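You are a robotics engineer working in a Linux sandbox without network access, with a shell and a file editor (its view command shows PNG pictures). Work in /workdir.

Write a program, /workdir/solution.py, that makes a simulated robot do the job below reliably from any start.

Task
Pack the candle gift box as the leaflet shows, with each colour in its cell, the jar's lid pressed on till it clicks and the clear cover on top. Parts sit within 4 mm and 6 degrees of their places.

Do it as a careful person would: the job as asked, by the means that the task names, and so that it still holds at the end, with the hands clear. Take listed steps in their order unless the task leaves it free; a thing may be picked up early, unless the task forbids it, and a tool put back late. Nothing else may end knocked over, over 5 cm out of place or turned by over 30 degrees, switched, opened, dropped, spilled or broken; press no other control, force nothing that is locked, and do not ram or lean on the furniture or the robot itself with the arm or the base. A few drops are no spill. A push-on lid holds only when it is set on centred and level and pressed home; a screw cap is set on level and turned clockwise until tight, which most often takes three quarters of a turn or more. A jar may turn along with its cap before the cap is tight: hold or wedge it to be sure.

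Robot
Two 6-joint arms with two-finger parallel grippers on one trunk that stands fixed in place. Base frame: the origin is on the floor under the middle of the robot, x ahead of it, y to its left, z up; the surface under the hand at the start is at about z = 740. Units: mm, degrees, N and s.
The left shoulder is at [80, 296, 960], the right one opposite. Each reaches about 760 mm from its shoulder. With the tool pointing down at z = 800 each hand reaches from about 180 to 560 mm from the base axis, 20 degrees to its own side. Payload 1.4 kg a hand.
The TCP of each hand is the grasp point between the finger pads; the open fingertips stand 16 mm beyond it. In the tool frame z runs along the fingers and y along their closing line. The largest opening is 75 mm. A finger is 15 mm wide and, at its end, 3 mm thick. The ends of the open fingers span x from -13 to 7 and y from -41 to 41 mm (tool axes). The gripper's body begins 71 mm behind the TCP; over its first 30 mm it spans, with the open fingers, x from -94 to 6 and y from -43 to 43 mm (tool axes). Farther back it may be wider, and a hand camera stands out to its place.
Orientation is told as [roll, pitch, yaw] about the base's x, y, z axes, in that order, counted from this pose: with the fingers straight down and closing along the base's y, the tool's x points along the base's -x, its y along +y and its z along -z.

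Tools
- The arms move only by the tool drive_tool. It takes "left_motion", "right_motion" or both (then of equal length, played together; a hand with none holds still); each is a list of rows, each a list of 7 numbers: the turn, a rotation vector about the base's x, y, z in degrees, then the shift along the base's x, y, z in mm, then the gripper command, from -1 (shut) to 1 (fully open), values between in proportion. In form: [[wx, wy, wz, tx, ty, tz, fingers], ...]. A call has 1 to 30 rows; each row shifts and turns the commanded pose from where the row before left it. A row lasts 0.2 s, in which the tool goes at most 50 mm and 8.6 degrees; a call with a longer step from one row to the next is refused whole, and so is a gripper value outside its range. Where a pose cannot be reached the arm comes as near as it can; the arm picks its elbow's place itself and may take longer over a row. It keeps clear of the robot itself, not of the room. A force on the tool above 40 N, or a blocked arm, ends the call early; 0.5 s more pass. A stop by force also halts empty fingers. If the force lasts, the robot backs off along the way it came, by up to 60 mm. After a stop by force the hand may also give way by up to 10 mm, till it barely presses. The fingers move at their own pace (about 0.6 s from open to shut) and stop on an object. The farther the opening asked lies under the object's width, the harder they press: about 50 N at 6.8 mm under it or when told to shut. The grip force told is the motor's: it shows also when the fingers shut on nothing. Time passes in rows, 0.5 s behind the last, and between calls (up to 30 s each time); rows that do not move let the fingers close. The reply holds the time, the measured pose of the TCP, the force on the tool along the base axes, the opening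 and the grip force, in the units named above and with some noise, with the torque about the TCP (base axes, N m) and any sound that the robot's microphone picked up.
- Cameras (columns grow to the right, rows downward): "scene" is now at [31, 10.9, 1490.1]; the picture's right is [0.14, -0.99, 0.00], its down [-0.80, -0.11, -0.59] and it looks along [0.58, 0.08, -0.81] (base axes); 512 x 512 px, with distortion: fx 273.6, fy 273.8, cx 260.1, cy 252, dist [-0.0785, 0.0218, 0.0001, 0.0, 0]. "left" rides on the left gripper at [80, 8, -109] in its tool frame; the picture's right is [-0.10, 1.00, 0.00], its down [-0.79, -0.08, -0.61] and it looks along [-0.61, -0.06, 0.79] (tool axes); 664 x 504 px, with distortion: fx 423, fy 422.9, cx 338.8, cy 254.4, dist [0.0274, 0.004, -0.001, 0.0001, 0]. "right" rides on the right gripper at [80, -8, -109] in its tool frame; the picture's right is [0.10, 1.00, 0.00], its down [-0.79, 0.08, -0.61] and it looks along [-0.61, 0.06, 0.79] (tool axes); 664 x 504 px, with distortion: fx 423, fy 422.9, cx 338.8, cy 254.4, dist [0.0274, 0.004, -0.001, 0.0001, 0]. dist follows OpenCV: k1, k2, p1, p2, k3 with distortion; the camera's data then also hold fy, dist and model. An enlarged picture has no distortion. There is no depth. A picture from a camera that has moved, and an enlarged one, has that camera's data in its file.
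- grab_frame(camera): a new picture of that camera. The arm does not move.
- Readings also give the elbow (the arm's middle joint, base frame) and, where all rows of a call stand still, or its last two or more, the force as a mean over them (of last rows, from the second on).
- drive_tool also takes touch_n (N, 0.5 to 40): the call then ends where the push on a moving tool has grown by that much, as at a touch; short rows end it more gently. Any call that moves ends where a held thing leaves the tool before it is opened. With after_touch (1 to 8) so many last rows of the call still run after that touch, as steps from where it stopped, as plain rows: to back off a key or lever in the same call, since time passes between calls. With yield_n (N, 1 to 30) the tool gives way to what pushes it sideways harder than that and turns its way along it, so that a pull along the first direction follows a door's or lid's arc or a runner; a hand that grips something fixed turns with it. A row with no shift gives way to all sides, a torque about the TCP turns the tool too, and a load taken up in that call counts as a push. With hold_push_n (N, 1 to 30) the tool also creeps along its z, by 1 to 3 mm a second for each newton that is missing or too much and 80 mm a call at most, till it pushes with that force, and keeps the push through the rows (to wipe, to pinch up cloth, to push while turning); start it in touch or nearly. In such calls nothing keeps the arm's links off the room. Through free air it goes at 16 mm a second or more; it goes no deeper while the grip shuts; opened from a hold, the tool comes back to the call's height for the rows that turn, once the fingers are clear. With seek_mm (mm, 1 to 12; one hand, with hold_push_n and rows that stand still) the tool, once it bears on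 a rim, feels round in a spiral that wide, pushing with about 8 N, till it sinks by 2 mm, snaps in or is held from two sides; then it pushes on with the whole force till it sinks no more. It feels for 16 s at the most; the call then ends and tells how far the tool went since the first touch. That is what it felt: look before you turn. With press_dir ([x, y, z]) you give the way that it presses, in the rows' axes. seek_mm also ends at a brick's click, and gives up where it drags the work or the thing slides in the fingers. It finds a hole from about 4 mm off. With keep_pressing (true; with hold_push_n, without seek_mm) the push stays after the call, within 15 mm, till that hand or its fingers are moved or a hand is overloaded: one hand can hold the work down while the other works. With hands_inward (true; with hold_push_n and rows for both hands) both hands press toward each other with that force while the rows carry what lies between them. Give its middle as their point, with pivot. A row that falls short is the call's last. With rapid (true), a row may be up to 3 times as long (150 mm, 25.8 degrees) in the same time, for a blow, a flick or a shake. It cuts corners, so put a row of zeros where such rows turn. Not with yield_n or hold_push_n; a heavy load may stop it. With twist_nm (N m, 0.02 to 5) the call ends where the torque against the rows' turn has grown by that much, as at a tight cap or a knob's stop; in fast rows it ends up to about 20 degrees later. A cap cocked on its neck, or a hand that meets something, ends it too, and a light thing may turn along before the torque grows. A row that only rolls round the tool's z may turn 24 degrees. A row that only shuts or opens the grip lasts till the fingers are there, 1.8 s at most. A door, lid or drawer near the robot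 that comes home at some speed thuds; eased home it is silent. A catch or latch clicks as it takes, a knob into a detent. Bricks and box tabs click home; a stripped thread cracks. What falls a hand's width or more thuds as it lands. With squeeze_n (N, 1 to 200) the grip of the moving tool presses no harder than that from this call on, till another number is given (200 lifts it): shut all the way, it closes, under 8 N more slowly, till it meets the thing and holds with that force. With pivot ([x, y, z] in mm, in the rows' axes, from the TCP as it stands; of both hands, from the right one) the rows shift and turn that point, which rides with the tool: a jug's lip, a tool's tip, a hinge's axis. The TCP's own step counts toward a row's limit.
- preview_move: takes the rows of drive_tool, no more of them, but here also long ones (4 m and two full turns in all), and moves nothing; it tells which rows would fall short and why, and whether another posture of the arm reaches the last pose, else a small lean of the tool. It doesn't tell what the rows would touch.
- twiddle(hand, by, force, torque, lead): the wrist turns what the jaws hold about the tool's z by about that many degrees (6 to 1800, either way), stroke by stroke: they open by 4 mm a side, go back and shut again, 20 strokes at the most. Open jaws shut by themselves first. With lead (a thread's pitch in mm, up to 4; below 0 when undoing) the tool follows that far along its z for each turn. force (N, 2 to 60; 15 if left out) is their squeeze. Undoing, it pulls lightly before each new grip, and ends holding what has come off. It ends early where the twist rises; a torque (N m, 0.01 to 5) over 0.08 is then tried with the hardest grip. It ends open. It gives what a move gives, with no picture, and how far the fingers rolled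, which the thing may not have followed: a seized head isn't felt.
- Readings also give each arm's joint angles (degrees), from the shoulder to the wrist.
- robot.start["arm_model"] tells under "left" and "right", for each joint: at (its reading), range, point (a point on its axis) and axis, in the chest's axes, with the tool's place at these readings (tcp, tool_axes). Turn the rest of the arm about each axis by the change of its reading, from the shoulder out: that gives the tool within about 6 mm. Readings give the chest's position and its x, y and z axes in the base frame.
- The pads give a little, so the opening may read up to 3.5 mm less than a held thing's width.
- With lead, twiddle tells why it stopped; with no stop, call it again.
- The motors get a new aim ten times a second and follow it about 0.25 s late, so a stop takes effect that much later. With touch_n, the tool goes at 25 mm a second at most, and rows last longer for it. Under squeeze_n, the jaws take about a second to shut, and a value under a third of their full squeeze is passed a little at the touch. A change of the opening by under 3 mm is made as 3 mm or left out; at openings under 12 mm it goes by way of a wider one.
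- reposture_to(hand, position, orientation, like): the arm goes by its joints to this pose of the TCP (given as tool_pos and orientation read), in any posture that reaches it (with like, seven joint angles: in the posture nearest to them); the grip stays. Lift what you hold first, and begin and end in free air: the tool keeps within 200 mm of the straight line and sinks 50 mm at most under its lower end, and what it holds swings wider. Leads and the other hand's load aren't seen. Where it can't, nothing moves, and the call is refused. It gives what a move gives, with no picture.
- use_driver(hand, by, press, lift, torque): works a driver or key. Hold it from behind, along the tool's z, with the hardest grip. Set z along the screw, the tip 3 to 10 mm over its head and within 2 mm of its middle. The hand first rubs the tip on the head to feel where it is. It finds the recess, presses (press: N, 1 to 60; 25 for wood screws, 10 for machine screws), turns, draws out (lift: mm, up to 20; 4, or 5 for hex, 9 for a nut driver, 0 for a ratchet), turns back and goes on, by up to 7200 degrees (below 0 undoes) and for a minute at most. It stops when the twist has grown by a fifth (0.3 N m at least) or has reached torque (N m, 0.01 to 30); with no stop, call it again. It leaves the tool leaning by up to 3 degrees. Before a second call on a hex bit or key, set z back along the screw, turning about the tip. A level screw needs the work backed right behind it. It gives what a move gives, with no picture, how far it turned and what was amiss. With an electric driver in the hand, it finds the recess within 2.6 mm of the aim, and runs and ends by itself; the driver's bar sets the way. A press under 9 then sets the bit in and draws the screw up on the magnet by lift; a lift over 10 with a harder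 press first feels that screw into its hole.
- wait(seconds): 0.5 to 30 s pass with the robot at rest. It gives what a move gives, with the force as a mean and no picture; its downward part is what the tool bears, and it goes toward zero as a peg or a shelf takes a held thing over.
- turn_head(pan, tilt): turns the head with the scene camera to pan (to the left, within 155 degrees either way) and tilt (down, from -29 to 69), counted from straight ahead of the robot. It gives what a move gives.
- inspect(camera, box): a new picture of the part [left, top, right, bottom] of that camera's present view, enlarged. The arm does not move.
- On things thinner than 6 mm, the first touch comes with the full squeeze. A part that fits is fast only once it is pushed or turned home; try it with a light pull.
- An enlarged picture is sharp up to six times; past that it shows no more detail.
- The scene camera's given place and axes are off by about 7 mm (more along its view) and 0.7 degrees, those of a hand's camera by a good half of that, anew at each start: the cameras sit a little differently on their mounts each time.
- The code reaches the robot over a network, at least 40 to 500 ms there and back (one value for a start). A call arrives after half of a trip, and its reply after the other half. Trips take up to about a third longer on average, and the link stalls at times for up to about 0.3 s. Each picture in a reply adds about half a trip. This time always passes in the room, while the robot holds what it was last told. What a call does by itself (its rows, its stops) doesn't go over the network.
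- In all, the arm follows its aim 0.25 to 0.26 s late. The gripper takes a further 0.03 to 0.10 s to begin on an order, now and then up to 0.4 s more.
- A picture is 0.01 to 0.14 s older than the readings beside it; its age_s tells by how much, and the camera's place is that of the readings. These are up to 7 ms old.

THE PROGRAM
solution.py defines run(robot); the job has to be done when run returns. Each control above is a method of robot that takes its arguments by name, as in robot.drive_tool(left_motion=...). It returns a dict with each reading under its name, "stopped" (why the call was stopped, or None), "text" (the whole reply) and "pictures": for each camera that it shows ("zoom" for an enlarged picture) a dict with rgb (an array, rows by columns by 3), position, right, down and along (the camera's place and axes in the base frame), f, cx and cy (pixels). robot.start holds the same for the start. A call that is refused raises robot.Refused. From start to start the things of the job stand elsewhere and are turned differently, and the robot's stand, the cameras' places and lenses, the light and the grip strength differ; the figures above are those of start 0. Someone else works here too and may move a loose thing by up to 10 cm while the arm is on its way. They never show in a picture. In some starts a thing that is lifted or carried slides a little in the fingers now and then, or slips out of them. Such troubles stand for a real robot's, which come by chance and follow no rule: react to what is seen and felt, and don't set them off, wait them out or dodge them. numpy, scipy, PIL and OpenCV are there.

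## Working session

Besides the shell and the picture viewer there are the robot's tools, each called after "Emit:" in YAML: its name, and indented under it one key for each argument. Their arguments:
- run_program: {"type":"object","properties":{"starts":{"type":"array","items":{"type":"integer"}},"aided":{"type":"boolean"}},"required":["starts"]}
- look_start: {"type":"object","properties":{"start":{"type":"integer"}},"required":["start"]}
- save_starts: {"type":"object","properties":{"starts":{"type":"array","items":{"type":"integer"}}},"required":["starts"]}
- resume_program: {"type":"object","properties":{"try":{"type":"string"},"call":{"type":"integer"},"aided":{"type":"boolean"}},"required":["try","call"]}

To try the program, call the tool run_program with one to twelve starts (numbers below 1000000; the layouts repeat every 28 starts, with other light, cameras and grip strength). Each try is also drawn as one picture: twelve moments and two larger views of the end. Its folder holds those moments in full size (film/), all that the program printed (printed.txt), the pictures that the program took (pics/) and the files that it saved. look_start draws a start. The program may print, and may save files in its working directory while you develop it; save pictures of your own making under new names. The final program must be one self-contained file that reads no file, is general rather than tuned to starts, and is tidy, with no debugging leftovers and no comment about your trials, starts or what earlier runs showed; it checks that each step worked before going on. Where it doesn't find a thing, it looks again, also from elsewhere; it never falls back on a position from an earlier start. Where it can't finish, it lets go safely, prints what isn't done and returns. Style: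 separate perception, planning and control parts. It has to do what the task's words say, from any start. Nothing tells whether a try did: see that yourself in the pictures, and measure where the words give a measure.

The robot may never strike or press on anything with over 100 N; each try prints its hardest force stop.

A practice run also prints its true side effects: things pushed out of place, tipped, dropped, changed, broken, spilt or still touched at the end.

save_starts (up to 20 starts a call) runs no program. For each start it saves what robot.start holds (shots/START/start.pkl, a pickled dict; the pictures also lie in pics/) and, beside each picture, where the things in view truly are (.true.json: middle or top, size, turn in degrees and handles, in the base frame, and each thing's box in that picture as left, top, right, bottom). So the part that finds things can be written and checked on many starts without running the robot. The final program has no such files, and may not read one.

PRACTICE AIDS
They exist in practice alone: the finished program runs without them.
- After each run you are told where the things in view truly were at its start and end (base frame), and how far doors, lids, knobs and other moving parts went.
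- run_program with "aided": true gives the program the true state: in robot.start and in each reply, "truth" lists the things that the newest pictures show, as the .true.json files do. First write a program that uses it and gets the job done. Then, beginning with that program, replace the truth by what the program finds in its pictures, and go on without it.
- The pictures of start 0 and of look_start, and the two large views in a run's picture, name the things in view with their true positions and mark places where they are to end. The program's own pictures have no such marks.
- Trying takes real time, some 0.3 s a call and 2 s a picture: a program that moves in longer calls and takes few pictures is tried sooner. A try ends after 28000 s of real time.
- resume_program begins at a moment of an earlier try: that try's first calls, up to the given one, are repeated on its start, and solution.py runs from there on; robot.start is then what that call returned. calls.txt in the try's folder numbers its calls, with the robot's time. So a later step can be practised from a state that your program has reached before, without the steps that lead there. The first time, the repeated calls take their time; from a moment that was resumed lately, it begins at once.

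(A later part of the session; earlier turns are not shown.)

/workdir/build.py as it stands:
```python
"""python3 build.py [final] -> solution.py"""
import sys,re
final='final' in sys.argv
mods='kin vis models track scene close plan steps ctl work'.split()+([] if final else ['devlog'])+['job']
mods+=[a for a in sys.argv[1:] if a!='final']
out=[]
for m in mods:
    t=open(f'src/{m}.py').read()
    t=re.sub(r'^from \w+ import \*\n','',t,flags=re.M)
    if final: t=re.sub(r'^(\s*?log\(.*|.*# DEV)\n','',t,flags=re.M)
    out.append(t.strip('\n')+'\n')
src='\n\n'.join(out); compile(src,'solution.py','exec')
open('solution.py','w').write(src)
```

```bash
cd /workdir; python3 build.py coveronly; cat /tmp/tr.sh; cat src/steps.py; cat src/devlog.py
```

```text
for d in /workdir/runs/$1_start*; do echo "== $(basename $d) legs $(grep -c ^LEG $d/log.txt)"; grep -n -E "^(TROUBLE|STOP|REFUSED)|TEXT" $d/log.txt | grep -v "heard: snap" | cut -c1-${2:-110} | awk -F: '{k=$0; sub(/^[0-9]+:/,"",k); if(k==p){n++; next} if(n)print "     x"n+1; n=0; p=k; print} END{if(n)print "     x"n+1}' | head -${3:-12}; done
from plan import *

# ---------------------------------------------------------------- planning: the leaflet's steps

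Place = namedtuple("Place", "kind colour pose")
BOX_PULL, HARD_REACH = 44.0, 70.0
# How near its place a part has to be measured; this eases each time that it is set in anew.
NEAR, NEAR_AT_LAST = 2.7, 3.3


def leaflet_steps(scene):
    """The places of all parts, step by step; in each step the far ones come first."""
    box, across = scene.box, axis_rot(2, 90)
    centre = box @ pose(None, UP * BOX_FLOOR)
    steps = [[Place(kind, None, box @ at) for at in card_places(kind)] for kind in CARDS]
    if scene.stock["closed jar", None]:
        steps += [[Place("closed jar", None, centre)]]
    else:
        jar = scene.first("jar").pose if scene.first("jar") else centre
        on_jar = pose(box[:3, :3], [*jar[:2, 3], centre[2, 3] + LID_SEAT])
        steps += [[Place("jar", None, centre)], [Place("lid", None, on_jar)]]
    tulips = [Place("tulip", scene.scheme[cell], box @ pose(across, [*(PITCH * cell), BOX_FLOOR])) for cell in CELLS]
    return steps + [tulips, [Place("cover", None, box @ pose(across, UP * FLANGE_TOP))]]


def distance_to(part, place):
    """How far a part is from a place of its kind, along the table."""
    same = (part.kind, part.colour) == (place.kind, place.colour)
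    return norm(part.middle[:2] - place.pose[:2, 3]) if same else math.inf


def seated(part, place):
    """Whether the part sits well in the place; a lid that has not clicked onto the jar never does."""
    turned = 0 if part.kind in ROUND else abs(wrap(yaw_of(part.pose) - yaw_of(place.pose), 180))
    if part.kind == "cover":
        # The box's walls centre the cover unless it has caught on them, a wall's height up.
        return distance_to(part, place) < 12 and turned < 5 and part.height_over(place.pose, part.pose) < 16
    if distance_to(part, place) > np.interp(part.times_boxed, (1, 3), (NEAR, NEAR_AT_LAST)) or part.kind == "lid":
        return False
    return abs(part.pose[2, 3] - place.pose[2, 3]) < 2.6 and tilt_of(part.pose) < 4 and turned < 3


def unfinished_steps(scene):
    """The steps that are not done, each with those of its places that are not yet filled."""
    def unfilled_in(step):
        return [place for place in step if not any(seated(part, place) for part in scene.parts)]

    steps = [(step, unfilled_in(step)) for step in leaflet_steps(scene)[-1 if scene.covered else 0:]]
    return [(step, unfilled) for step, unfilled in steps if unfilled]


def next_leg(scene, trackers):
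    """The best leg towards an open place, with that place; parts that sit badly in their places come first."""
    step, unfilled = unfinished_steps(scene)[0]
    loose = [part for part in scene.parts if not any(seated(part, place) for place in step)]
    for place in sorted(unfilled, key=lambda place: all(distance_to(part, place) > 20 for part in loose)):
        there = [part for part in loose if distance_to(part, place) <= 20]
        in_the_way = [part for part in loose
                      if part.kind == place.kind and norm(part.middle[:2] - place.pose[:2, 3]) < 44]
        if in_the_way and not there and place.kind in ROUND:
            there = [part for part in in_the_way if distance_to(part, place) < math.inf]
            if not there:
                continue
        parts = there or [part for part in loose if distance_to(part, place) < math.inf]
        for group in ([p for p in parts if tilt_of(p.pose) < 45], [p for p in parts if tilt_of(p.pose) >= 45]):
            legs = [leg for leg in (Planner(scene, trackers, part).towards(place.pose) for part in group) if leg]
            if legs:
                return min(legs, key=lambda leg: leg.cost), place
    return None, None


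def box_pull(scene, trackers):
    """If the far divider's place is out of reach: a leg that draws the box nearer, or first clears its way."""
    far = Part("short", scene.box @ card_places("short")[0])
    if any(p.kind in CARDS and scene.in_box(p.middle) for p in scene.parts):
        return None
    if min(Planner(scene, trackers, far).costs(hand, far.pose).min() for hand in trackers) < HARD_REACH:
        return None
    by = -scene.box[:3, 0] * BOX_PULL
    way = Block(scene.box, (-FLANGE[0] - BOX_PULL, -FLANGE[1], 0), (0, FLANGE[1], 100))
    for part in scene.parts:
        if part.kind not in CARDS and way.distance(apply(part.pose, skin_of(part))).min() < 8:
            planner = Planner(scene, trackers, part)
            spots = [spot for spot in planner.spots() if way.distance(apply(spot, skin_of(part))).min() > 25]
            return planner.by_way_of(spots, lambda spot, rough: 0.0)
    wall = Part("short", scene.box @ pose(axis_rot(2, 90), (-BOX_IN[0] - CARD_HALF, 0, BOX_FLOOR)))
    return Planner(scene, trackers, wall).leg(wall.pose, shifted(wall.pose, by), turn=False)
from work import *
import pickle, copy
from PIL import Image
np.set_printoptions(precision=2,suppress=True,linewidth=200)
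class DEV:
    n=0; tag=''; arms={}; scene=None; truth=None; alltruth={}; last={}
    def report():
        sc=DEV.scene; tr=DEV.alltruth.get('survey')
        log('SURVEY',len(sc.parts),'box',sc.box[:2,3],'%.2f'%yaw_of(sc.box))
        for p in sc.parts:
            loc=inv(sc.box)@p.pose; key=id(p)
            if key not in DEV.last or norm(DEV.last[key]-loc[:3,3])>1 or p.share<ENOUGH[p.kind]+.07:
                log('     ',p.name,loc[:3,3],'tilt %.1f yaw %.1f share %.2f'%(tilt_of(loc),yaw_of(loc),p.share))
            DEV.last[key]=loc[:3,3]
    def finish():
        pickle.dump(PLAYS,open('plays.pkl','wb'))
def dev_state():
    return {h:dict(q=a.q.copy(),x=a.tracker.x.copy(),cov=a.tracker.cov.copy(),opening=a.opening,aim=a.aim.copy(),clock=a.reply['clock'],
                   load=a.load and (a.load.part.kind,a.load.part.colour,a.load.held.copy())) for h,a in DEV.arms.items()}
def scene_state():
    s=DEV.scene
    return s and dict(box=s.box,board=s.board,leaflet=s.leaflet,error=s.error,balance=s.balance,scheme=s.scheme,stock=dict(s.stock),parts=[(p.kind,p.colour,p.pose.copy()) for p in s.parts])
def take_picture(robot,camera,box=None):
    r=robot.grab_frame(camera=camera) if box is None else robot.inspect(camera=camera,box=[int(v) for v in box])
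    p=dict(list(r['pictures'].values())[0]); v=View(p)
    name='v%03d_%s%s_%s'%(DEV.n,camera[0],'' if box is None else 'z',DEV.tag); DEV.n+=1
    Image.fromarray(p.pop('rgb')).save(name+'.png',compress_level=1)
    p.update(cam=camera,box=box,truth=r.get('truth'),arms=dev_state(),scene=scene_state())
    pickle.dump(p,open(name+'.pkl','wb')); v.name=name[:4]
    return v
LOG=open('log.txt','w',buffering=1)
def log(*a): print(*a,file=LOG)
PLAYS=[]
_play=Arm.play
def _logged_play(self,aims,**o):
    q0=self.q.copy(); a0=self.aim.copy()
    try: _play(self,aims,**o)
    finally:
        PLAYS.append(dict(hand=self.hand,q0=q0,aim0=a0,aims=np.atleast_2d(aims).copy(),q=self.q.copy(),lead=self.lag.x.copy(),F=self.force.copy(),clock=self.reply['clock'],tag=DEV.tag,w=self.opening,n=DEV.n))
        ex=[l for l in self.reply['text'].split('\n') if l.strip() and not l.startswith(('left','right','chest','clock','head','stops so'))]
        if ex: log('      TEXT',*ex)
Arm.play=_logged_play
```

Emit:
run_program:
  starts: [103,19,47,75,76,48,77,83,7,6]

```text
start 103: the program ran to its end; ended at 344 s after 154 calls; force stops 0; side effects: none; picture: runs/034_start103/film.png
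truly, at the start (base frame, mm): short card divider middle [583.0, 295.0, 766.0], turned 0.0 degrees; short card divider middle [583.0, 262.0, 766.0], turned 0.0 degrees; long card divider middle [583.0, 229.0, 766.0], turned 0.0 degrees; long card divider middle [583.0, 196.0, 766.0], turned 0.0 degrees; pink tulip gift candle middle [407.0, -59.0, 776.0], turned -55.0 degrees; pink tulip gift candle middle [487.0, -93.0, 776.0], turned 2.0 degrees; green tulip gift candle middle [516.0, -236.0, 776.0], turned -4.0 degrees; green tulip gift candle middle [460.0, -334.0, 776.0], turned 15.0 degrees; orange tulip gift candle middle [531.0, -299.0, 776.0], turned 162.0 degrees; orange tulip gift candle middle [436.0, 105.0, 776.0], turned 142.0 degrees; blue tulip gift candle middle [541.0, -158.0, 776.0], turned 66.0 degrees; blue tulip gift candle middle [412.0, -135.0, 776.0], turned 37.0 degrees; white jar candle middle [373.0, -243.0, 768.0], turned 134.0 degrees; clear box cover middle [680.0, 451.0, 792.0], turned 5.0 degrees; wooden jar lid middle [642.0, -327.0, 757.0], turned 16.0 degrees
truly, at the end (base frame, mm): short card divider middle [584.0, 295.0, 766.0], turned 0.0 degrees; short card divider middle [584.0, 262.0, 766.0], turned 0.0 degrees; long card divider middle [584.0, 229.0, 766.0], turned 0.0 degrees; long card divider middle [584.0, 196.0, 766.0], turned 0.0 degrees; pink tulip gift candle middle [408.0, -59.0, 776.0], turned -55.0 degrees; pink tulip gift candle middle [488.0, -93.0, 776.0], turned 2.0 degrees; green tulip gift candle middle [516.0, -236.0, 776.0], turned -4.0 degrees; green tulip gift candle middle [460.0, -334.0, 776.0], turned 15.0 degrees; orange tulip gift candle middle [531.0, -299.0, 776.0], turned 162.0 degrees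; orange tulip gift candle middle [437.0, 105.0, 776.0], turned 142.0 degrees; blue tulip gift candle middle [542.0, -158.0, 776.0], turned 66.0 degrees; blue tulip gift candle middle [413.0, -135.0, 776.0], turned 37.0 degrees; white jar candle middle [373.0, -243.0, 768.0], turned 134.0 degrees; clear box cover middle [510.0, 410.0, 794.0], turned 88.0 degrees; wooden jar lid middle [642.0, -327.0, 757.0], turned 16.0 degrees
Stopped: the cover was not caught.
Not in place: cover

start 19: the program ran to its end; ended at 318 s after 154 calls; force stops 0; side effects: none; picture: runs/034_start19/film.png
truly, at the start (base frame, mm): short card divider middle [583.0, 295.0, 766.0], turned 0.0 degrees; short card divider middle [583.0, 262.0, 766.0], turned 0.0 degrees; long card divider middle [583.0, 229.0, 766.0], turned 0.0 degrees; long card divider middle [583.0, 196.0, 766.0], turned 0.0 degrees; pink tulip gift candle middle [407.0, -59.0, 776.0], turned -55.0 degrees; pink tulip gift candle middle [487.0, -93.0, 776.0], turned 2.0 degrees; green tulip gift candle middle [516.0, -236.0, 776.0], turned -4.0 degrees; green tulip gift candle middle [460.0, -334.0, 776.0], turned 15.0 degrees; orange tulip gift candle middle [531.0, -299.0, 776.0], turned 162.0 degrees; orange tulip gift candle middle [436.0, 105.0, 776.0], turned 142.0 degrees; blue tulip gift candle middle [541.0, -158.0, 776.0], turned 66.0 degrees; blue tulip gift candle middle [412.0, -135.0, 776.0], turned 37.0 degrees; white jar candle middle [373.0, -243.0, 768.0], turned 134.0 degrees; clear box cover middle [680.0, 452.0, 792.0], turned 5.0 degrees; wooden jar lid middle [642.0, -327.0, 757.0], turned 16.0 degrees
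truly, at the end (base frame, mm): short card divider middle [583.0, 295.0, 766.0], turned 0.0 degrees; short card divider middle [583.0, 262.0, 766.0], turned 0.0 degrees; long card divider middle [583.0, 229.0, 766.0], turned 0.0 degrees; long card divider middle [583.0, 196.0, 766.0], turned 0.0 degrees; pink tulip gift candle middle [407.0, -59.0, 776.0], turned -55.0 degrees; pink tulip gift candle middle [487.0, -93.0, 776.0], turned 2.0 degrees; green tulip gift candle middle [516.0, -236.0, 776.0], turned -4.0 degrees; green tulip gift candle middle [460.0, -334.0, 776.0], turned 15.0 degrees; orange tulip gift candle middle [531.0, -299.0, 776.0], turned 162.0 degrees; orange tulip gift candle middle [436.0, 105.0, 776.0], turned 142.0 degrees; blue tulip gift candle middle [541.0, -158.0, 776.0], turned 66.0 degrees; blue tulip gift candle middle [412.0, -135.0, 776.0], turned 37.0 degrees; white jar candle middle [373.0, -243.0, 768.0], turned 134.0 degrees; clear box cover middle [525.0, 416.0, 794.0], turned 90.0 degrees; wooden jar lid middle [642.0, -327.0, 757.0], turned 16.0 degrees
Stopped: the cover was not caught.
Not in place: cover

start 47: the program ran to its end; ended at 336 s after 144 calls; force stops 0; side effects: none; picture: runs/034_start47/film.png
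truly, at the start (base frame, mm): short card divider middle [583.0, 295.0, 766.0], turned 0.0 degrees; short card divider middle [583.0, 262.0, 766.0], turned 0.0 degrees; long card divider middle [583.0, 229.0, 766.0], turned 0.0 degrees; long card divider middle [583.0, 196.0, 766.0], turned 0.0 degrees; pink tulip gift candle middle [407.0, -59.0, 776.0], turned -55.0 degrees; pink tulip gift candle middle [487.0, -93.0, 776.0], turned 2.0 degrees; green tulip gift candle middle [516.0, -236.0, 776.0], turned -4.0 degrees; green tulip gift candle middle [460.0, -334.0, 776.0], turned 15.0 degrees; orange tulip gift candle middle [531.0, -299.0, 776.0], turned 162.0 degrees; orange tulip gift candle middle [436.0, 105.0, 776.0], turned 142.0 degrees; blue tulip gift candle middle [541.0, -158.0, 776.0], turned 66.0 degrees; blue tulip gift candle middle [412.0, -135.0, 776.0], turned 37.0 degrees; white jar candle middle [373.0, -243.0, 768.0], turned 134.0 degrees; clear box cover middle [680.0, 451.0, 792.0], turned 5.0 degrees; wooden jar lid middle [642.0, -327.0, 757.0], turned 16.0 degrees
truly, at the end (base frame, mm): short card divider middle [583.0, 295.0, 766.0], turned 0.0 degrees; short card divider middle [583.0, 262.0, 766.0], turned 0.0 degrees; long card divider middle [583.0, 229.0, 766.0], turned 0.0 degrees; long card divider middle [583.0, 196.0, 766.0], turned 0.0 degrees; pink tulip gift candle middle [407.0, -59.0, 776.0], turned -55.0 degrees; pink tulip gift candle middle [487.0, -93.0, 776.0], turned 2.0 degrees; green tulip gift candle middle [516.0, -236.0, 776.0], turned -4.0 degrees; green tulip gift candle middle [460.0, -334.0, 776.0], turned 15.0 degrees; orange tulip gift candle middle [531.0, -299.0, 776.0], turned 162.0 degrees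; orange tulip gift candle middle [436.0, 105.0, 776.0], turned 142.0 degrees; blue tulip gift candle middle [541.0, -158.0, 776.0], turned 66.0 degrees; blue tulip gift candle middle [412.0, -135.0, 776.0], turned 37.0 degrees; white jar candle middle [373.0, -243.0, 768.0], turned 134.0 degrees; clear box cover middle [586.0, 63.0, 799.0], turned -90.0 degrees; wooden jar lid middle [642.0, -327.0, 757.0], turned 16.0 degrees
The gift box is packed.

start 75: the program ran to its end; ended at 355 s after 176 calls; force stops 0; side effects: none; picture: runs/034_start75/film.png
truly, at the start (base frame, mm): short card divider middle [583.0, 295.0, 766.0], turned 0.0 degrees; short card divider middle [583.0, 262.0, 766.0], turned 0.0 degrees; long card divider middle [583.0, 229.0, 766.0], turned 0.0 degrees; long card divider middle [583.0, 196.0, 766.0], turned 0.0 degrees; pink tulip gift candle middle [407.0, -59.0, 776.0], turned -55.0 degrees; pink tulip gift candle middle [487.0, -93.0, 776.0], turned 2.0 degrees; green tulip gift candle middle [516.0, -236.0, 776.0], turned -4.0 degrees; green tulip gift candle middle [460.0, -334.0, 776.0], turned 15.0 degrees; orange tulip gift candle middle [531.0, -299.0, 776.0], turned 162.0 degrees; orange tulip gift candle middle [436.0, 105.0, 776.0], turned 142.0 degrees; blue tulip gift candle middle [541.0, -158.0, 776.0], turned 66.0 degrees; blue tulip gift candle middle [412.0, -135.0, 776.0], turned 37.0 degrees; white jar candle middle [373.0, -243.0, 768.0], turned 134.0 degrees; clear box cover middle [680.0, 451.0, 792.0], turned 5.0 degrees; wooden jar lid middle [642.0, -327.0, 757.0], turned 16.0 degrees
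truly, at the end (base frame, mm): short card divider middle [584.0, 295.0, 766.0], turned 0.0 degrees; short card divider middle [584.0, 262.0, 766.0], turned 0.0 degrees; long card divider middle [584.0, 229.0, 766.0], turned 0.0 degrees; long card divider middle [584.0, 196.0, 766.0], turned 0.0 degrees; pink tulip gift candle middle [407.0, -59.0, 776.0], turned -55.0 degrees; pink tulip gift candle middle [487.0, -93.0, 776.0], turned 2.0 degrees; green tulip gift candle middle [516.0, -236.0, 776.0], turned -4.0 degrees; green tulip gift candle middle [460.0, -334.0, 776.0], turned 15.0 degrees; orange tulip gift candle middle [531.0, -299.0, 776.0], turned 162.0 degrees; orange tulip gift candle middle [437.0, 105.0, 776.0], turned 142.0 degrees; blue tulip gift candle middle [541.0, -158.0, 776.0], turned 66.0 degrees; blue tulip gift candle middle [412.0, -135.0, 776.0], turned 37.0 degrees; white jar candle middle [373.0, -243.0, 768.0], turned 134.0 degrees; clear box cover middle [568.0, 415.0, 794.0], turned 90.0 degrees; wooden jar lid middle [642.0, -327.0, 757.0], turned 16.0 degrees
Stopped: the parts do not stay in their places.
Not in place: cover

start 76: the program ran to its end; ended at 425 s after 193 calls; force stops 0; side effects: giftset cover on the floor; picture: runs/034_start76/film.png
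truly, at the start (base frame, mm): short card divider middle [533.0, 295.0, 766.0], turned 0.0 degrees; short card divider middle [533.0, 262.0, 766.0], turned 0.0 degrees; long card divider middle [533.0, 229.0, 766.0], turned 0.0 degrees; long card divider middle [533.0, 196.0, 766.0], turned 0.0 degrees; pink tulip gift candle middle [378.0, 94.0, 776.0], turned 41.0 degrees; pink tulip gift candle middle [357.0, -322.0, 776.0], turned 125.0 degrees; green tulip gift candle middle [566.0, -261.0, 776.0], turned -49.0 degrees; green tulip gift candle middle [717.0, -239.0, 760.0], turned -75.0 degrees; orange tulip gift candle middle [384.0, -151.0, 776.0], turned -158.0 degrees; orange tulip gift candle middle [326.0, -29.0, 767.0], turned 67.0 degrees; blue tulip gift candle middle [433.0, -406.0, 760.0], turned -175.0 degrees; blue tulip gift candle middle [524.0, -88.0, 776.0], turned 13.0 degrees; white jar candle middle [493.0, -185.0, 773.0], turned 165.0 degrees; clear box cover middle [645.0, 542.0, 791.0], turned -66.0 degrees; wooden jar lid middle [485.0, -267.0, 757.0], turned 94.0 degrees
truly, at the end (base frame, mm): short card divider middle [531.0, 295.0, 766.0], turned 0.0 degrees; short card divider middle [534.0, 262.0, 766.0], turned 0.0 degrees; long card divider middle [534.0, 229.0, 766.0], turned 0.0 degrees; long card divider middle [534.0, 196.0, 766.0], turned 0.0 degrees; pink tulip gift candle middle [379.0, 94.0, 776.0], turned 41.0 degrees; pink tulip gift candle middle [357.0, -322.0, 776.0], turned 125.0 degrees; green tulip gift candle middle [566.0, -261.0, 776.0], turned -49.0 degrees; green tulip gift candle middle [717.0, -239.0, 760.0], turned -75.0 degrees; orange tulip gift candle middle [384.0, -151.0, 776.0], turned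 -158.0 degrees; orange tulip gift candle middle [326.0, -29.0, 767.0], turned 67.0 degrees; blue tulip gift candle middle [433.0, -406.0, 760.0], turned -175.0 degrees; blue tulip gift candle middle [524.0, -88.0, 776.0], turned 13.0 degrees; white jar candle middle [493.0, -185.0, 773.0], turned 165.0 degrees; clear box cover middle [-76.0, 409.0, 45.0], turned 177.0 degrees; wooden jar lid middle [485.0, -267.0, 757.0], turned 94.0 degrees
Stopped: the cover does not go into its place.
Not in place: cover

start 48: the program ran to its end; ended at 368 s after 194 calls; force stops 0; side effects: giftset cover on the floor; picture: runs/034_start48/film.png
truly, at the start (base frame, mm): short card divider middle [533.0, 295.0, 766.0], turned 0.0 degrees; short card divider middle [533.0, 262.0, 766.0], turned 0.0 degrees; long card divider middle [533.0, 229.0, 766.0], turned 0.0 degrees; long card divider middle [533.0, 196.0, 766.0], turned 0.0 degrees; pink tulip gift candle middle [378.0, 94.0, 776.0], turned 41.0 degrees; pink tulip gift candle middle [357.0, -322.0, 776.0], turned 125.0 degrees; green tulip gift candle middle [566.0, -261.0, 776.0], turned -49.0 degrees; green tulip gift candle middle [717.0, -239.0, 760.0], turned -75.0 degrees; orange tulip gift candle middle [384.0, -151.0, 776.0], turned -158.0 degrees; orange tulip gift candle middle [326.0, -29.0, 767.0], turned 67.0 degrees; blue tulip gift candle middle [433.0, -406.0, 760.0], turned -175.0 degrees; blue tulip gift candle middle [524.0, -88.0, 776.0], turned 13.0 degrees; white jar candle middle [493.0, -185.0, 773.0], turned 165.0 degrees; clear box cover middle [645.0, 542.0, 791.0], turned -66.0 degrees; wooden jar lid middle [485.0, -267.0, 757.0], turned 94.0 degrees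; gift box board middle [498.0, 90.0, 751.0], turned -90.0 degrees
truly, at the end (base frame, mm): short card divider middle [536.0, 295.0, 766.0], turned 0.0 degrees; short card divider middle [534.0, 262.0, 766.0], turned 0.0 degrees; long card divider middle [534.0, 229.0, 766.0], turned 0.0 degrees; long card divider middle [534.0, 196.0, 766.0], turned 0.0 degrees; pink tulip gift candle middle [378.0, 94.0, 776.0], turned 41.0 degrees; pink tulip gift candle middle [357.0, -322.0, 776.0], turned 125.0 degrees; green tulip gift candle middle [566.0, -261.0, 776.0], turned -49.0 degrees; green tulip gift candle middle [717.0, -239.0, 760.0], turned -75.0 degrees; orange tulip gift candle middle [384.0, -151.0, 776.0], turned -158.0 degrees; orange tulip gift candle middle [326.0, -29.0, 767.0], turned 67.0 degrees; blue tulip gift candle middle [433.0, -406.0, 760.0], turned -175.0 degrees; blue tulip gift candle middle [524.0, -88.0, 776.0], turned 13.0 degrees; white jar candle middle [493.0, -185.0, 773.0], turned 165.0 degrees; clear box cover middle [-515.0, 587.0, 45.0], turned 178.0 degrees; wooden jar lid middle [485.0, -267.0, 757.0], turned 94.0 degrees
Stopped: the cover does not go into its place.
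Not in place: cover

start 77: the program ran to its end; ended at 115 s after 65 calls; force stops 0; side effects: none; picture: runs/034_start77/film.png
truly, at the start (base frame, mm): short card divider middle [483.0, 345.0, 766.0], turned 0.0 degrees; short card divider middle [483.0, 312.0, 766.0], turned 0.0 degrees; long card divider middle [483.0, 279.0, 766.0], turned 0.0 degrees; long card divider middle [483.0, 246.0, 766.0], turned 0.0 degrees; pink tulip gift candle middle [338.0, 142.0, 776.0], turned -126.0 degrees; pink tulip gift candle middle [518.0, -111.0, 776.0], turned -90.0 degrees; green tulip gift candle middle [326.0, -269.0, 776.0], turned -153.0 degrees; green tulip gift candle middle [457.0, -22.0, 776.0], turned -10.0 degrees; orange tulip gift candle middle [389.0, -38.0, 776.0], turned 103.0 degrees; orange tulip gift candle middle [439.0, -107.0, 776.0], turned -100.0 degrees; blue tulip gift candle middle [579.0, -260.0, 776.0], turned 112.0 degrees; blue tulip gift candle middle [279.0, -79.0, 767.0], turned 64.0 degrees; white jar candle middle [280.0, -168.0, 769.0], turned -77.0 degrees; clear box cover middle [517.0, 506.0, 793.0], turned 87.0 degrees; wooden jar lid middle [400.0, -283.0, 757.0], turned -10.0 degrees; gift box board middle [448.0, 140.0, 751.0], turned -90.0 degrees
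truly, at the end (base frame, mm): short card divider middle [483.0, 345.0, 766.0], turned 0.0 degrees; short card divider middle [483.0, 312.0, 766.0], turned 0.0 degrees; long card divider middle [483.0, 279.0, 766.0], turned 0.0 degrees; long card divider middle [483.0, 246.0, 766.0], turned 0.0 degrees; pink tulip gift candle middle [338.0, 142.0, 776.0], turned -126.0 degrees; pink tulip gift candle middle [518.0, -111.0, 776.0], turned -90.0 degrees; green tulip gift candle middle [326.0, -269.0, 776.0], turned -153.0 degrees; green tulip gift candle middle [457.0, -22.0, 776.0], turned -10.0 degrees; orange tulip gift candle middle [389.0, -38.0, 776.0], turned 103.0 degrees; orange tulip gift candle middle [439.0, -107.0, 776.0], turned -100.0 degrees; blue tulip gift candle middle [579.0, -260.0, 776.0], turned 112.0 degrees; blue tulip gift candle middle [279.0, -79.0, 767.0], turned 64.0 degrees; white jar candle middle [280.0, -168.0, 769.0], turned -77.0 degrees; clear box cover middle [484.0, 115.0, 799.0], turned -90.0 degrees; wooden jar lid middle [400.0, -283.0, 757.0], turned -10.0 degrees
The gift box is packed.

start 83: the program ran to its end; ended at 130 s after 66 calls; force stops 0; side effects: none; picture: runs/034_start83/film.png
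truly, at the start (base frame, mm): short card divider middle [483.0, 345.0, 766.0], turned 0.0 degrees; short card divider middle [483.0, 312.0, 766.0], turned 0.0 degrees; long card divider middle [483.0, 279.0, 766.0], turned 0.0 degrees; long card divider middle [483.0, 246.0, 766.0], turned 0.0 degrees; pink tulip gift candle middle [337.0, 25.0, 776.0], turned -146.0 degrees; pink tulip gift candle middle [491.0, -162.0, 776.0], turned -63.0 degrees; green tulip gift candle middle [405.0, -201.0, 776.0], turned -21.0 degrees; green tulip gift candle middle [278.0, -44.0, 767.0], turned -180.0 degrees; orange tulip gift candle middle [348.0, -272.0, 776.0], turned -7.0 degrees; orange tulip gift candle middle [555.0, -291.0, 776.0], turned 119.0 degrees; blue tulip gift candle middle [310.0, -191.0, 776.0], turned 26.0 degrees; blue tulip gift candle middle [518.0, -35.0, 776.0], turned -90.0 degrees; white jar candle middle [363.0, -77.0, 773.0], turned 46.0 degrees; clear box cover middle [545.0, 515.0, 793.0], turned 92.0 degrees; wooden jar lid middle [445.0, -309.0, 754.0], turned 158.0 degrees; gift box board middle [448.0, 140.0, 751.0], turned -90.0 degrees
truly, at the end (base frame, mm): short card divider middle [483.0, 345.0, 766.0], turned 0.0 degrees; short card divider middle [483.0, 312.0, 766.0], turned 0.0 degrees; long card divider middle [483.0, 279.0, 766.0], turned 0.0 degrees; long card divider middle [483.0, 246.0, 766.0], turned 0.0 degrees; pink tulip gift candle middle [337.0, 25.0, 776.0], turned -146.0 degrees; pink tulip gift candle middle [491.0, -162.0, 776.0], turned -63.0 degrees; green tulip gift candle middle [405.0, -201.0, 776.0], turned -21.0 degrees; green tulip gift candle middle [278.0, -44.0, 767.0], turned -180.0 degrees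; orange tulip gift candle middle [348.0, -272.0, 776.0], turned -7.0 degrees; orange tulip gift candle middle [555.0, -291.0, 776.0], turned 119.0 degrees; blue tulip gift candle middle [310.0, -191.0, 776.0], turned 25.0 degrees; blue tulip gift candle middle [518.0, -35.0, 776.0], turned -90.0 degrees; white jar candle middle [363.0, -77.0, 773.0], turned 46.0 degrees; clear box cover middle [484.0, 114.0, 799.0], turned -90.0 degrees; wooden jar lid middle [445.0, -309.0, 754.0], turned 158.0 degrees
The gift box is packed.

start 7: the program ran to its end; ended at 131 s after 66 calls; force stops 0; side effects: none; picture: runs/034_start7/film.png
truly, at the start (base frame, mm): short card divider middle [533.0, 195.0, 766.0], turned 0.0 degrees; short card divider middle [533.0, 162.0, 766.0], turned 0.0 degrees; long card divider middle [533.0, 129.0, 766.0], turned 0.0 degrees; long card divider middle [533.0, 96.0, 766.0], turned 0.0 degrees; pink tulip gift candle middle [402.0, -408.0, 776.0], turned -2.0 degrees; pink tulip gift candle middle [509.0, -266.0, 776.0], turned -6.0 degrees; green tulip gift candle middle [407.0, -249.0, 776.0], turned 135.0 degrees; green tulip gift candle middle [547.0, -448.0, 776.0], turned 177.0 degrees; orange tulip gift candle middle [559.0, -367.0, 776.0], turned 75.0 degrees; orange tulip gift candle middle [332.0, -262.0, 767.0], turned 160.0 degrees; blue tulip gift candle middle [440.0, -330.0, 776.0], turned 62.0 degrees; blue tulip gift candle middle [384.0, -46.0, 776.0], turned -52.0 degrees; white jar candle middle [369.0, -165.0, 773.0], turned -21.0 degrees; clear box cover middle [573.0, 318.0, 794.0], turned -179.0 degrees; shallow pink gift box middle [533.0, -35.0, 768.0], turned -90.0 degrees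; gift box board middle [498.0, -10.0, 751.0], turned -90.0 degrees
truly, at the end (base frame, mm): short card divider middle [533.0, 195.0, 766.0], turned 0.0 degrees; short card divider middle [533.0, 162.0, 766.0], turned 0.0 degrees; long card divider middle [533.0, 129.0, 766.0], turned 0.0 degrees; long card divider middle [533.0, 96.0, 766.0], turned 0.0 degrees; pink tulip gift candle middle [402.0, -408.0, 776.0], turned -2.0 degrees; pink tulip gift candle middle [509.0, -266.0, 776.0], turned -6.0 degrees; green tulip gift candle middle [407.0, -249.0, 776.0], turned 135.0 degrees; green tulip gift candle middle [547.0, -448.0, 776.0], turned 177.0 degrees; orange tulip gift candle middle [559.0, -367.0, 776.0], turned 75.0 degrees; orange tulip gift candle middle [332.0, -262.0, 767.0], turned 160.0 degrees; blue tulip gift candle middle [440.0, -330.0, 776.0], turned 62.0 degrees; blue tulip gift candle middle [384.0, -46.0, 776.0], turned -52.0 degrees; white jar candle middle [369.0, -165.0, 773.0], turned -21.0 degrees; clear box cover middle [533.0, -35.0, 799.0], turned 90.0 degrees; wooden jar lid middle [632.0, -390.0, 757.0], turned -36.0 degrees
The gift box is packed.

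start 6: the program ran to its end; ended at 117 s after 63 calls; force stops 0; side effects: none; picture: runs/034_start6/film.png
truly, at the start (base frame, mm): short card divider middle [533.0, 345.0, 766.0], turned 0.0 degrees; short card divider middle [533.0, 312.0, 766.0], turned 0.0 degrees; long card divider middle [533.0, 279.0, 766.0], turned 0.0 degrees; long card divider middle [533.0, 246.0, 766.0], turned 0.0 degrees; pink tulip gift candle middle [359.0, 59.0, 776.0], turned -162.0 degrees; pink tulip gift candle middle [326.0, -24.0, 767.0], turned 101.0 degrees; green tulip gift candle middle [449.0, -37.0, 776.0], turned 87.0 degrees; orange tulip gift candle middle [568.0, -187.0, 776.0], turned -90.0 degrees; orange tulip gift candle middle [355.0, -111.0, 776.0], turned -61.0 degrees; blue tulip gift candle middle [362.0, -231.0, 776.0], turned 106.0 degrees; blue tulip gift candle middle [460.0, -298.0, 776.0], turned -93.0 degrees; white jar candle middle [488.0, -111.0, 773.0], turned -90.0 degrees; clear box cover middle [543.0, 498.0, 794.0], turned -123.0 degrees; wooden jar lid middle [568.0, -266.0, 757.0], turned 107.0 degrees; shallow pink gift box middle [533.0, 115.0, 768.0], turned -90.0 degrees; gift box board middle [498.0, 140.0, 751.0], turned -90.0 degrees
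truly, at the end (base frame, mm): short card divider middle [533.0, 345.0, 766.0], turned 0.0 degrees; short card divider middle [533.0, 312.0, 766.0], turned 0.0 degrees; long card divider middle [533.0, 279.0, 766.0], turned 0.0 degrees; long card divider middle [533.0, 246.0, 766.0], turned 0.0 degrees; pink tulip gift candle middle [359.0, 59.0, 776.0], turned -162.0 degrees; pink tulip gift candle middle [326.0, -24.0, 767.0], turned 101.0 degrees; green tulip gift candle middle [449.0, -37.0, 776.0], turned 87.0 degrees; green tulip gift candle middle [504.0, -199.0, 776.0], turned -2.0 degrees; orange tulip gift candle middle [568.0, -187.0, 776.0], turned -90.0 degrees; orange tulip gift candle middle [355.0, -111.0, 776.0], turned -61.0 degrees; blue tulip gift candle middle [362.0, -231.0, 776.0], turned 106.0 degrees; blue tulip gift candle middle [460.0, -298.0, 776.0], turned -93.0 degrees; white jar candle middle [488.0, -111.0, 773.0], turned -90.0 degrees; clear box cover middle [532.0, 114.0, 799.0], turned 90.0 degrees; wooden jar lid middle [568.0, -266.0, 757.0], turned 107.0 degrees
The gift box is packed.
```

```bash
cd /workdir; bash /tmp/tr.sh 034; cut -c1-190 runs/034_start103/log.txt | sed -n '20,140p'
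```

```text
== 034_start103 legs 5
82:TROUBLE the cover was not caught
112:TROUBLE the cover has shifted in the fingers
142:TROUBLE the hand does not see the cover where it was
169:TROUBLE the cover was not caught
     x2
== 034_start19 legs 5
81:TROUBLE the cover was not caught
89:TROUBLE the hand does not see the cover where it was
119:TROUBLE the cover has shifted in the fingers
171:TROUBLE the cover was not caught
     x2
== 034_start47 legs 3
85:TROUBLE the cover was not caught
== 034_start48 legs 1
71:TROUBLE the cover does not go into its place
     x8
213:      TEXT heard: thud
     x2
== 034_start6 legs 1
== 034_start7 legs 1
== 034_start75 legs 5
83:TROUBLE the cover was not caught
     x3
167:TROUBLE the cover has shifted in the fingers
192:TROUBLE the parts do not stay in their places
== 034_start76 legs 1
70:TROUBLE the cover does not go into its place
     x8
203:      TEXT heard: thud
     x2
== 034_start77 legs 1
== 034_start83 legs 1
   travel left lack -12.0 28
   learn v011 True blur 49.1 score 509 share 0.69 surprise 2.1 [-1.74 -1.7  -3.   11.4   9.24 -0.38]
   mounted True [ 0.32 -0.14 -0.06 -1.68 -1.87 -2.15  3.65 11.2   1.93  0.04  0.02 -0.11  5.63  2.54 -4.01]
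   travel left lack -12.0 20
   learn v012 True blur 7.1 score 435 share 0.74 surprise 2.0 [-0.39 -0.17  0.11 -0.15  0.93 -0.64]
   mounted True [-0.34  0.21 -0.13 -1.8  -2.21 -2.84  1.7   7.19  4.08 -0.03 -0.1  -0.21  5.87  2.24 -3.95]
   travel left lack -12.0 43
   learn v013 True blur 6.5 score 786 share 0.69 surprise 2.9 [-0.08  0.09  0.   -0.02  1.14 -1.81]
   mounted True [-0.08 -0.3   0.02 -1.54 -2.17 -2.52  3.55  9.24  0.47  0.   -0.04 -0.16  5.73  2.39 -3.94]
   travel left lack -12.0 28
   travel right lack -12.0 36
   learn v014 True blur 54.6 score 637 share 0.55 surprise 2.6 [-0.8  -0.61  3.74 14.36 -3.39  0.5 ]
   mounted True [ 0.38  0.02  0.09 -0.03 -0.22 -3.43 10.46 -0.44  0.78  0.04  0.23  0.19  1.68 -4.44  9.27]
   travel right lack -12.0 19
   learn v015 True blur 7.4 score 664 share 0.49 surprise 3.2 [ 0.43 -0.45  0.07 -0.49 -0.59 -0.6 ]
   mounted True [-0.79  0.67  0.25 -0.86 -0.79 -4.68  3.16  6.66  6.48  0.1   0.19  0.28  1.78 -4.17  9.27]
   travel right lack -12.0 42
   learn v016 True blur 6.6 score 493 share 0.61 surprise 2.1 [-0.15 -0.03  0.03  0.37 -0.3  -1.89]
   mounted True [-0.75  0.57  0.29 -0.76 -0.7  -4.61  3.82  6.61  5.21  0.07  0.14  0.22  1.82 -4.33  9.35]
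   travel right lack -12.0 36
LEG 43 cover left cost 126 [695.71 454.64 780.65] -> [529.89 418.05 749.  ] [ 0.72  0.05 -0.69]
   travel left lack -12.0 38
   sight v017 cover score 151 share 0.78 surprise 1.2 [ 0.54  0.26 -0.15 -3.62 -0.16  2.01]
   travel left lack -12.0 10
        step [-0.24  0.    0.   -0.28  0.    0.  ] [-0.01 -0.03  0.03 -0.43  0.07  0.01] [ 0.05 -0.07  0.06  0.15  1.36  0.47]
      settle 1 [-0.02  0.22  0.06 -1.01  1.76  0.76]
   sight v018 cover score 64 share 0.42 surprise 2.1 [-0.08 -0.01  0.27  2.08  0.59  1.69]
        step [-0.21  0.    0.   -0.74 -0.5   0.  ] [-0.14 -0.05  0.11 -0.92 -0.59  0.02] [-0.02 -0.01  0.1   1.6   1.13  1.97]
      settle 1 [ 0.15  0.92  0.52 -0.78  0.85  0.33]
   gripped 19.2 [ 0.15  0.89  0.51 -0.72  0.47  0.35]
   rise [-0.25  1.06 -0.07 -1.82 -1.75 60.7 ]
   travel left lack -8.9 56
   load v019 None score 68 share 0.46 surprise 0.1 [-0.07 -0.2   0.29 -0.36  0.02 -0.12]
      settle 0 [ 0.21 -0.64  0.23  2.2   2.14  2.49]
   push [-0. -0. -1.] 0.0 [-0.31 -0.19  0.07  1.19 -1.21 -5.43] [-2.   0.7 -0.7]
   push [-0. -0. -1.] 5.4 [-0.9  -0.22  0.25  1.74 -1.69 -4.24] [ 0.  -2.5  3.1]
   rise [-0.01  0.41 -0.06  0.5  -0.6  31.27]
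   travel left lack -7.3 44
   box v020 score 438 share 0.79 [-0.   -0.01  0.01]
SURVEY 15 box [592.04  67.04] -0.50
      cover [-65.85 346.8   -0.  ] tilt 0.0 yaw 89.7 share 0.77
LEG 110 cover left cost 68 [529.24 414.42 785.  ] -> [592.04  67.04 753.  ] [ 0.01  0.74 -0.67]
   travel left lack -12.0 42
   sight v023 cover score 110 share 0.71 surprise 2.4 [ 1.63  0.21 -0.1  -1.01  3.    1.21]
      settle 0 [ 0.12 -0.37  0.02  1.27  0.55  0.92]
   sight v024 cover score 119 share 0.75 surprise 0.4 [ 0.08 -0.05  0.03  0.83 -0.66 -0.68]
        step [-0.12  2.12  0.   -2.12 -1.37  0.  ] [-0.01  0.04 -0.05  0.01 -0.   -0.01] [ -0.69   0.1    0.16   0.82  -0.67 -15.66]
        step [-0.11  2.11  0.   -2.07 -1.37  0.  ] [ 0.1   0.1  -0.22  0.19  0.02 -0.  ] [ -0.69   0.1    0.15   0.72  -0.75 -15.59]
        step [-0.21  2.12  0.   -2.01 -1.39  0.  ] [-0.01  0.18 -0.37  0.36 -0.01  0.08] [ -0.71   0.06   0.19   0.31  -0.08 -15.73]
        step [-0.21  2.13  0.   -1.95 -1.4   0.  ] [-0.14  0.16 -0.31  0.28 -0.02 -0.05] [ -0.71   0.01   0.17   0.07  -0.08 -15.79]
        step [-0.07  2.13  0.   -1.88 -1.4   0.5 ] [ 0.13  0.23 -0.4   0.59 -0.04  0.82] [ -0.7   -0.08   0.13   0.    -1.01 -15.79]
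        step [-0.2   2.11  0.   -2.04 -1.36  0.  ] [-0.    0.07 -0.07  0.02  0.09  0.08] [ -0.7    0.03  -0.03   0.46  -0.11 -15.69]
        step [-0.2   2.09  0.   -1.99 -1.44  0.  ] [-0.02 -0.01 -0.02 -0.01 -0.07 -0.04] [ -0.74   0.05  -0.05   0.38  -0.2  -15.68]
        step [-0.18  2.11  0.   -1.95 -1.37  0.  ] [-0.08  0.01 -0.04  0.01 -0.   -0.01] [ -0.71   0.06  -0.05   0.29  -0.27 -15.69]
        step [-0.1   2.13  0.   -1.91 -1.38  0.  ] [ 0.08  0.11 -0.19  0.23 -0.04  0.09] [ -0.7    0.06  -0.08   0.3   -0.78 -15.76]
        step [-0.18  2.12  0.   -1.93 -1.35  0.  ] [-0.04  0.02 -0.01 -0.03  0.01  0.02] [ -0.69   0.03  -0.07   0.2   -0.2  -15.68]
        step [-0.15  2.1   0.   -1.88 -1.35  0.  ] [ 0.06  0.11 -0.2   0.2  -0.    0.14] [ -0.69   0.04  -0.09   0.18  -0.45 -15.6 ]
        step [-0.21  2.1   0.   -1.86 -1.36  0.  ] [-0.07  0.04 -0.05  0.03 -0.01  0.03] [ -0.7    0.04  -0.1    0.03  -0.02 -15.59]
        step [-0.14  2.09  0.   -1.84 -1.35  0.  ] [-0.    0.03 -0.07  0.03 -0.   -0.01] [ -0.69   0.05  -0.13   0.1   -0.45 -15.52]
      settle 13 [ -1.39   0.09  -0.33  -0.05  -0.54 -20.18]
   gripped 0.0 [ -1.19   0.01  -0.15  -1.34  -0.41 -19.82]
   rise [ 0.03  0.82 -0.07 -0.33 -0.19 27.22]
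TROUBLE the cover was not caught
   travel left lack -12.0 42
   box v025 score 439 share 0.79 [0.01 0.24 0.03]
SURVEY 15 box [592.27  67.07] -0.49
      cover [-64.12 346.93  -0.  ] tilt 0.0 yaw 89.9 share 0.76
LEG 169 cover left cost 79 [531.14 414.55 785.  ] -> [592.27  67.07 753.  ] [ 0.01  0.74 -0.67]
   travel left lack -12.0 42
   sight v028 cover score 117 share 0.73 surprise 2.5 [ 1.65  0.21 -0.23 -1.12  2.45  1.46]
      settle 0 [ 0.14 -0.72  0.16  0.34  0.36  2.97]
   sight v029 cover score 117 share 0.73 surprise 0.5 [ 0.07 -0.02  0.24  0.78  0.5  -0.81]
        step [-0.3   2.15  0.   -2.25 -1.08  0.  ] [-0.    0.08 -0.1   0.01  0.01  0.06] [ -0.55  -0.02   0.16   0.8    0.79 -15.39]
        step [-0.3   2.12  0.   -2.15 -1.09  0.  ] [ 0.    0.14 -0.23  0.06 -0.03 -0.04] [ -0.55   0.01   0.14   0.62   0.79 -15.23]
        step [-0.3   2.1   0.   -1.96 -1.07  0.  ] [ 0.01  0.09 -0.15  0.08 -0.   -0.03] [ -0.54   0.01   0.15   0.13   0.87 -15.02]
        step [-0.31  2.08  0.   -1.87 -1.08  0.  ] [-0.03  0.1  -0.18  0.05  0.01 -0.14] [ -0.54  -0.01   0.16  -0.13   0.95 -14.93]
        step [-0.29  2.07  0.   -1.72 -1.1   0.51] [ 0.03  0.25 -0.48  0.44 -0.01  0.19] [ -0.54  -0.05   0.19  -0.56   0.81 -14.86]
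        step [-0.32  2.07  0.   -1.62 -1.1   0.61] [-0.    0.51 -0.87  0.54 -0.25  0.19] [ -0.55  -0.08   0.15  -0.89   1.05 -14.85]
        step [-0.33  2.01  0.   -1.22 -0.9   0.92] [ 0.05  0.24 -0.43  0.47 -0.33  0.72] [ -0.43  -0.11   0.09  -1.85   1.4  -14.01]
        step [-0.39  1.99  0.   -1.23 -0.6   0.  ] [-0.01  0.02 -0.   -0.13 -0.07 -0.21] [ -0.28   0.01  -0.09  -1.5    2.07 -13.3 ]
        step [-0.38  1.97  0.   -1.1  -0.54  0.67] [ 0.01  0.06 -0.08  0.08 -0.    0.04] [ -0.24  -0.02  -0.04  -1.85   2.08 -13.01]
        step [-0.39  1.96  0.   -1.09 -0.54  0.67] [ 0.    0.06 -0.05  0.02 -0.    0.04] [ -0.24  -0.03  -0.05  -1.87   2.17 -12.93]
        step [-0.39  1.92  0.   -1.07 -0.53  0.65] [ 0.02  0.07 -0.12  0.12 -0.03  0.1 ] [ -0.24  -0.03  -0.06  -1.87   2.18 -12.7 ]
        step [-0.41  1.91  0.   -1.07 -0.51  0.61] [-0.    0.09 -0.1   0.08 -0.01  0.24] [ -0.23  -0.02  -0.08  -1.86   2.33 -12.61]
        step [-0.41  1.88  0.   -1.04 -0.5   0.  ] [ 0.01  0.02 -0.01 -0.05  0.01 -0.08] [ -0.23   0.04  -0.14  -1.76   2.34 -12.39]
      settle 13 [ -0.46   0.05  -0.28  -2.34   2.92 -16.01]
   gripped 19.2 [ -0.16  -0.25  -0.16  -2.17   3.74 -13.7 ]
   rise [-0.11  1.41 -0.19 -2.14 -1.9  59.37]
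   travel left lack -1.0 108
   box v031 score 321 share 0.66 [ 0.11  0.48 -0.64]
   learn v030 True blur 7.6 score 233 share 0.69 surprise 9.7 [ 0.24 -0.67  0.35  1.38  2.04 -0.05]
   load v030 v031 score 115 share 0.31 surprise 2.2 [ 0.49 -0.47  0.87  1.1  -0.45 -1.18]
TROUBLE the cover has shifted in the fingers
   travel left lack -4.6 68
   box v032 score 446 share 0.81 [ 0.04  0.29 -0.35]
SURVEY 14 box [593.05  66.08] -0.34
      short divider [ -0.18 198.26   0.31] tilt 0.2 yaw -0.1 share 0.88
      long divider [ -0.42 132.12   0.04] tilt 0.2 yaw -0.1 share 0.86
      long divider [ -0.33 165.32   0.21] tilt 0.4 yaw -0.1 share 0.89
      jar [-206.41 -306.74   -3.63] tilt 12.9 yaw -0.7 share 0.85
      orange tulip [ -53.6  -363.04   -0.  ] tilt 0.1 yaw 42.2 share 0.70
      orange tulip [-147.4    41.46    0.01] tilt 0.2 yaw 22.1 share 0.62
      green tulip [-124.72 -397.76   -0.01] tilt 0.0 yaw 14.4 share 0.70
      green tulip [ -68.35 -299.88   -0.02] tilt 0.1 yaw 56.2 share 0.68
      blue tulip [ -43.16 -221.99   -0.01] tilt 0.1 yaw 65.7 share 0.74
      blue tulip [-172.26 -198.48    0.  ] tilt 0.1 yaw 36.9 share 0.73
      pink tulip [ -96.92 -156.58   -0.  ] tilt 0.1 yaw 2.1 share 0.77
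      pink tulip [-176.98 -122.51    0.02] tilt 0.2 yaw 4.8 share 0.70
      lid [  58.07 -391.64    0.02] tilt 0.1 yaw 0.1 share 0.79
   travel left lack -11.0 48
   load v035 None score 139 share 0.71 surprise 0.8 [0.14 0.88 0.01 0.8  0.29 0.78]
      settle 0 [-0.32 -0.23  0.17  0.75 -0.18  2.82]
   push [-0. -0. -1.] 0.0 [-1.02 -0.11  0.26  0.26 -1.14 -6.73] [-8.   1.1  0.1]
   push [-0. -0. -1.] 6.0 [-1.55 -0.09  0.55 -0.26 -1.62 -5.04] [-1.7 -0.6  2.9]
   rise [ 0.    0.11 -0.04  0.06  0.17 28.97]
   travel left lack -12.0 47
   box v036 score 449 share 0.81 [-0.    0.    0.02]
SURVEY 15 box [593.05  66.1 ] -0.34
      cover [-11.94 349.82  -0.  ] tilt 0.0 yaw 89.2 share 0.77
LEG 269 cover left cost 82 [583.21 416.   785.  ] -> [593.05  66.1  753.  ] [ 0.01  0.74 -0.67]
   travel left lack -12.0 47
```

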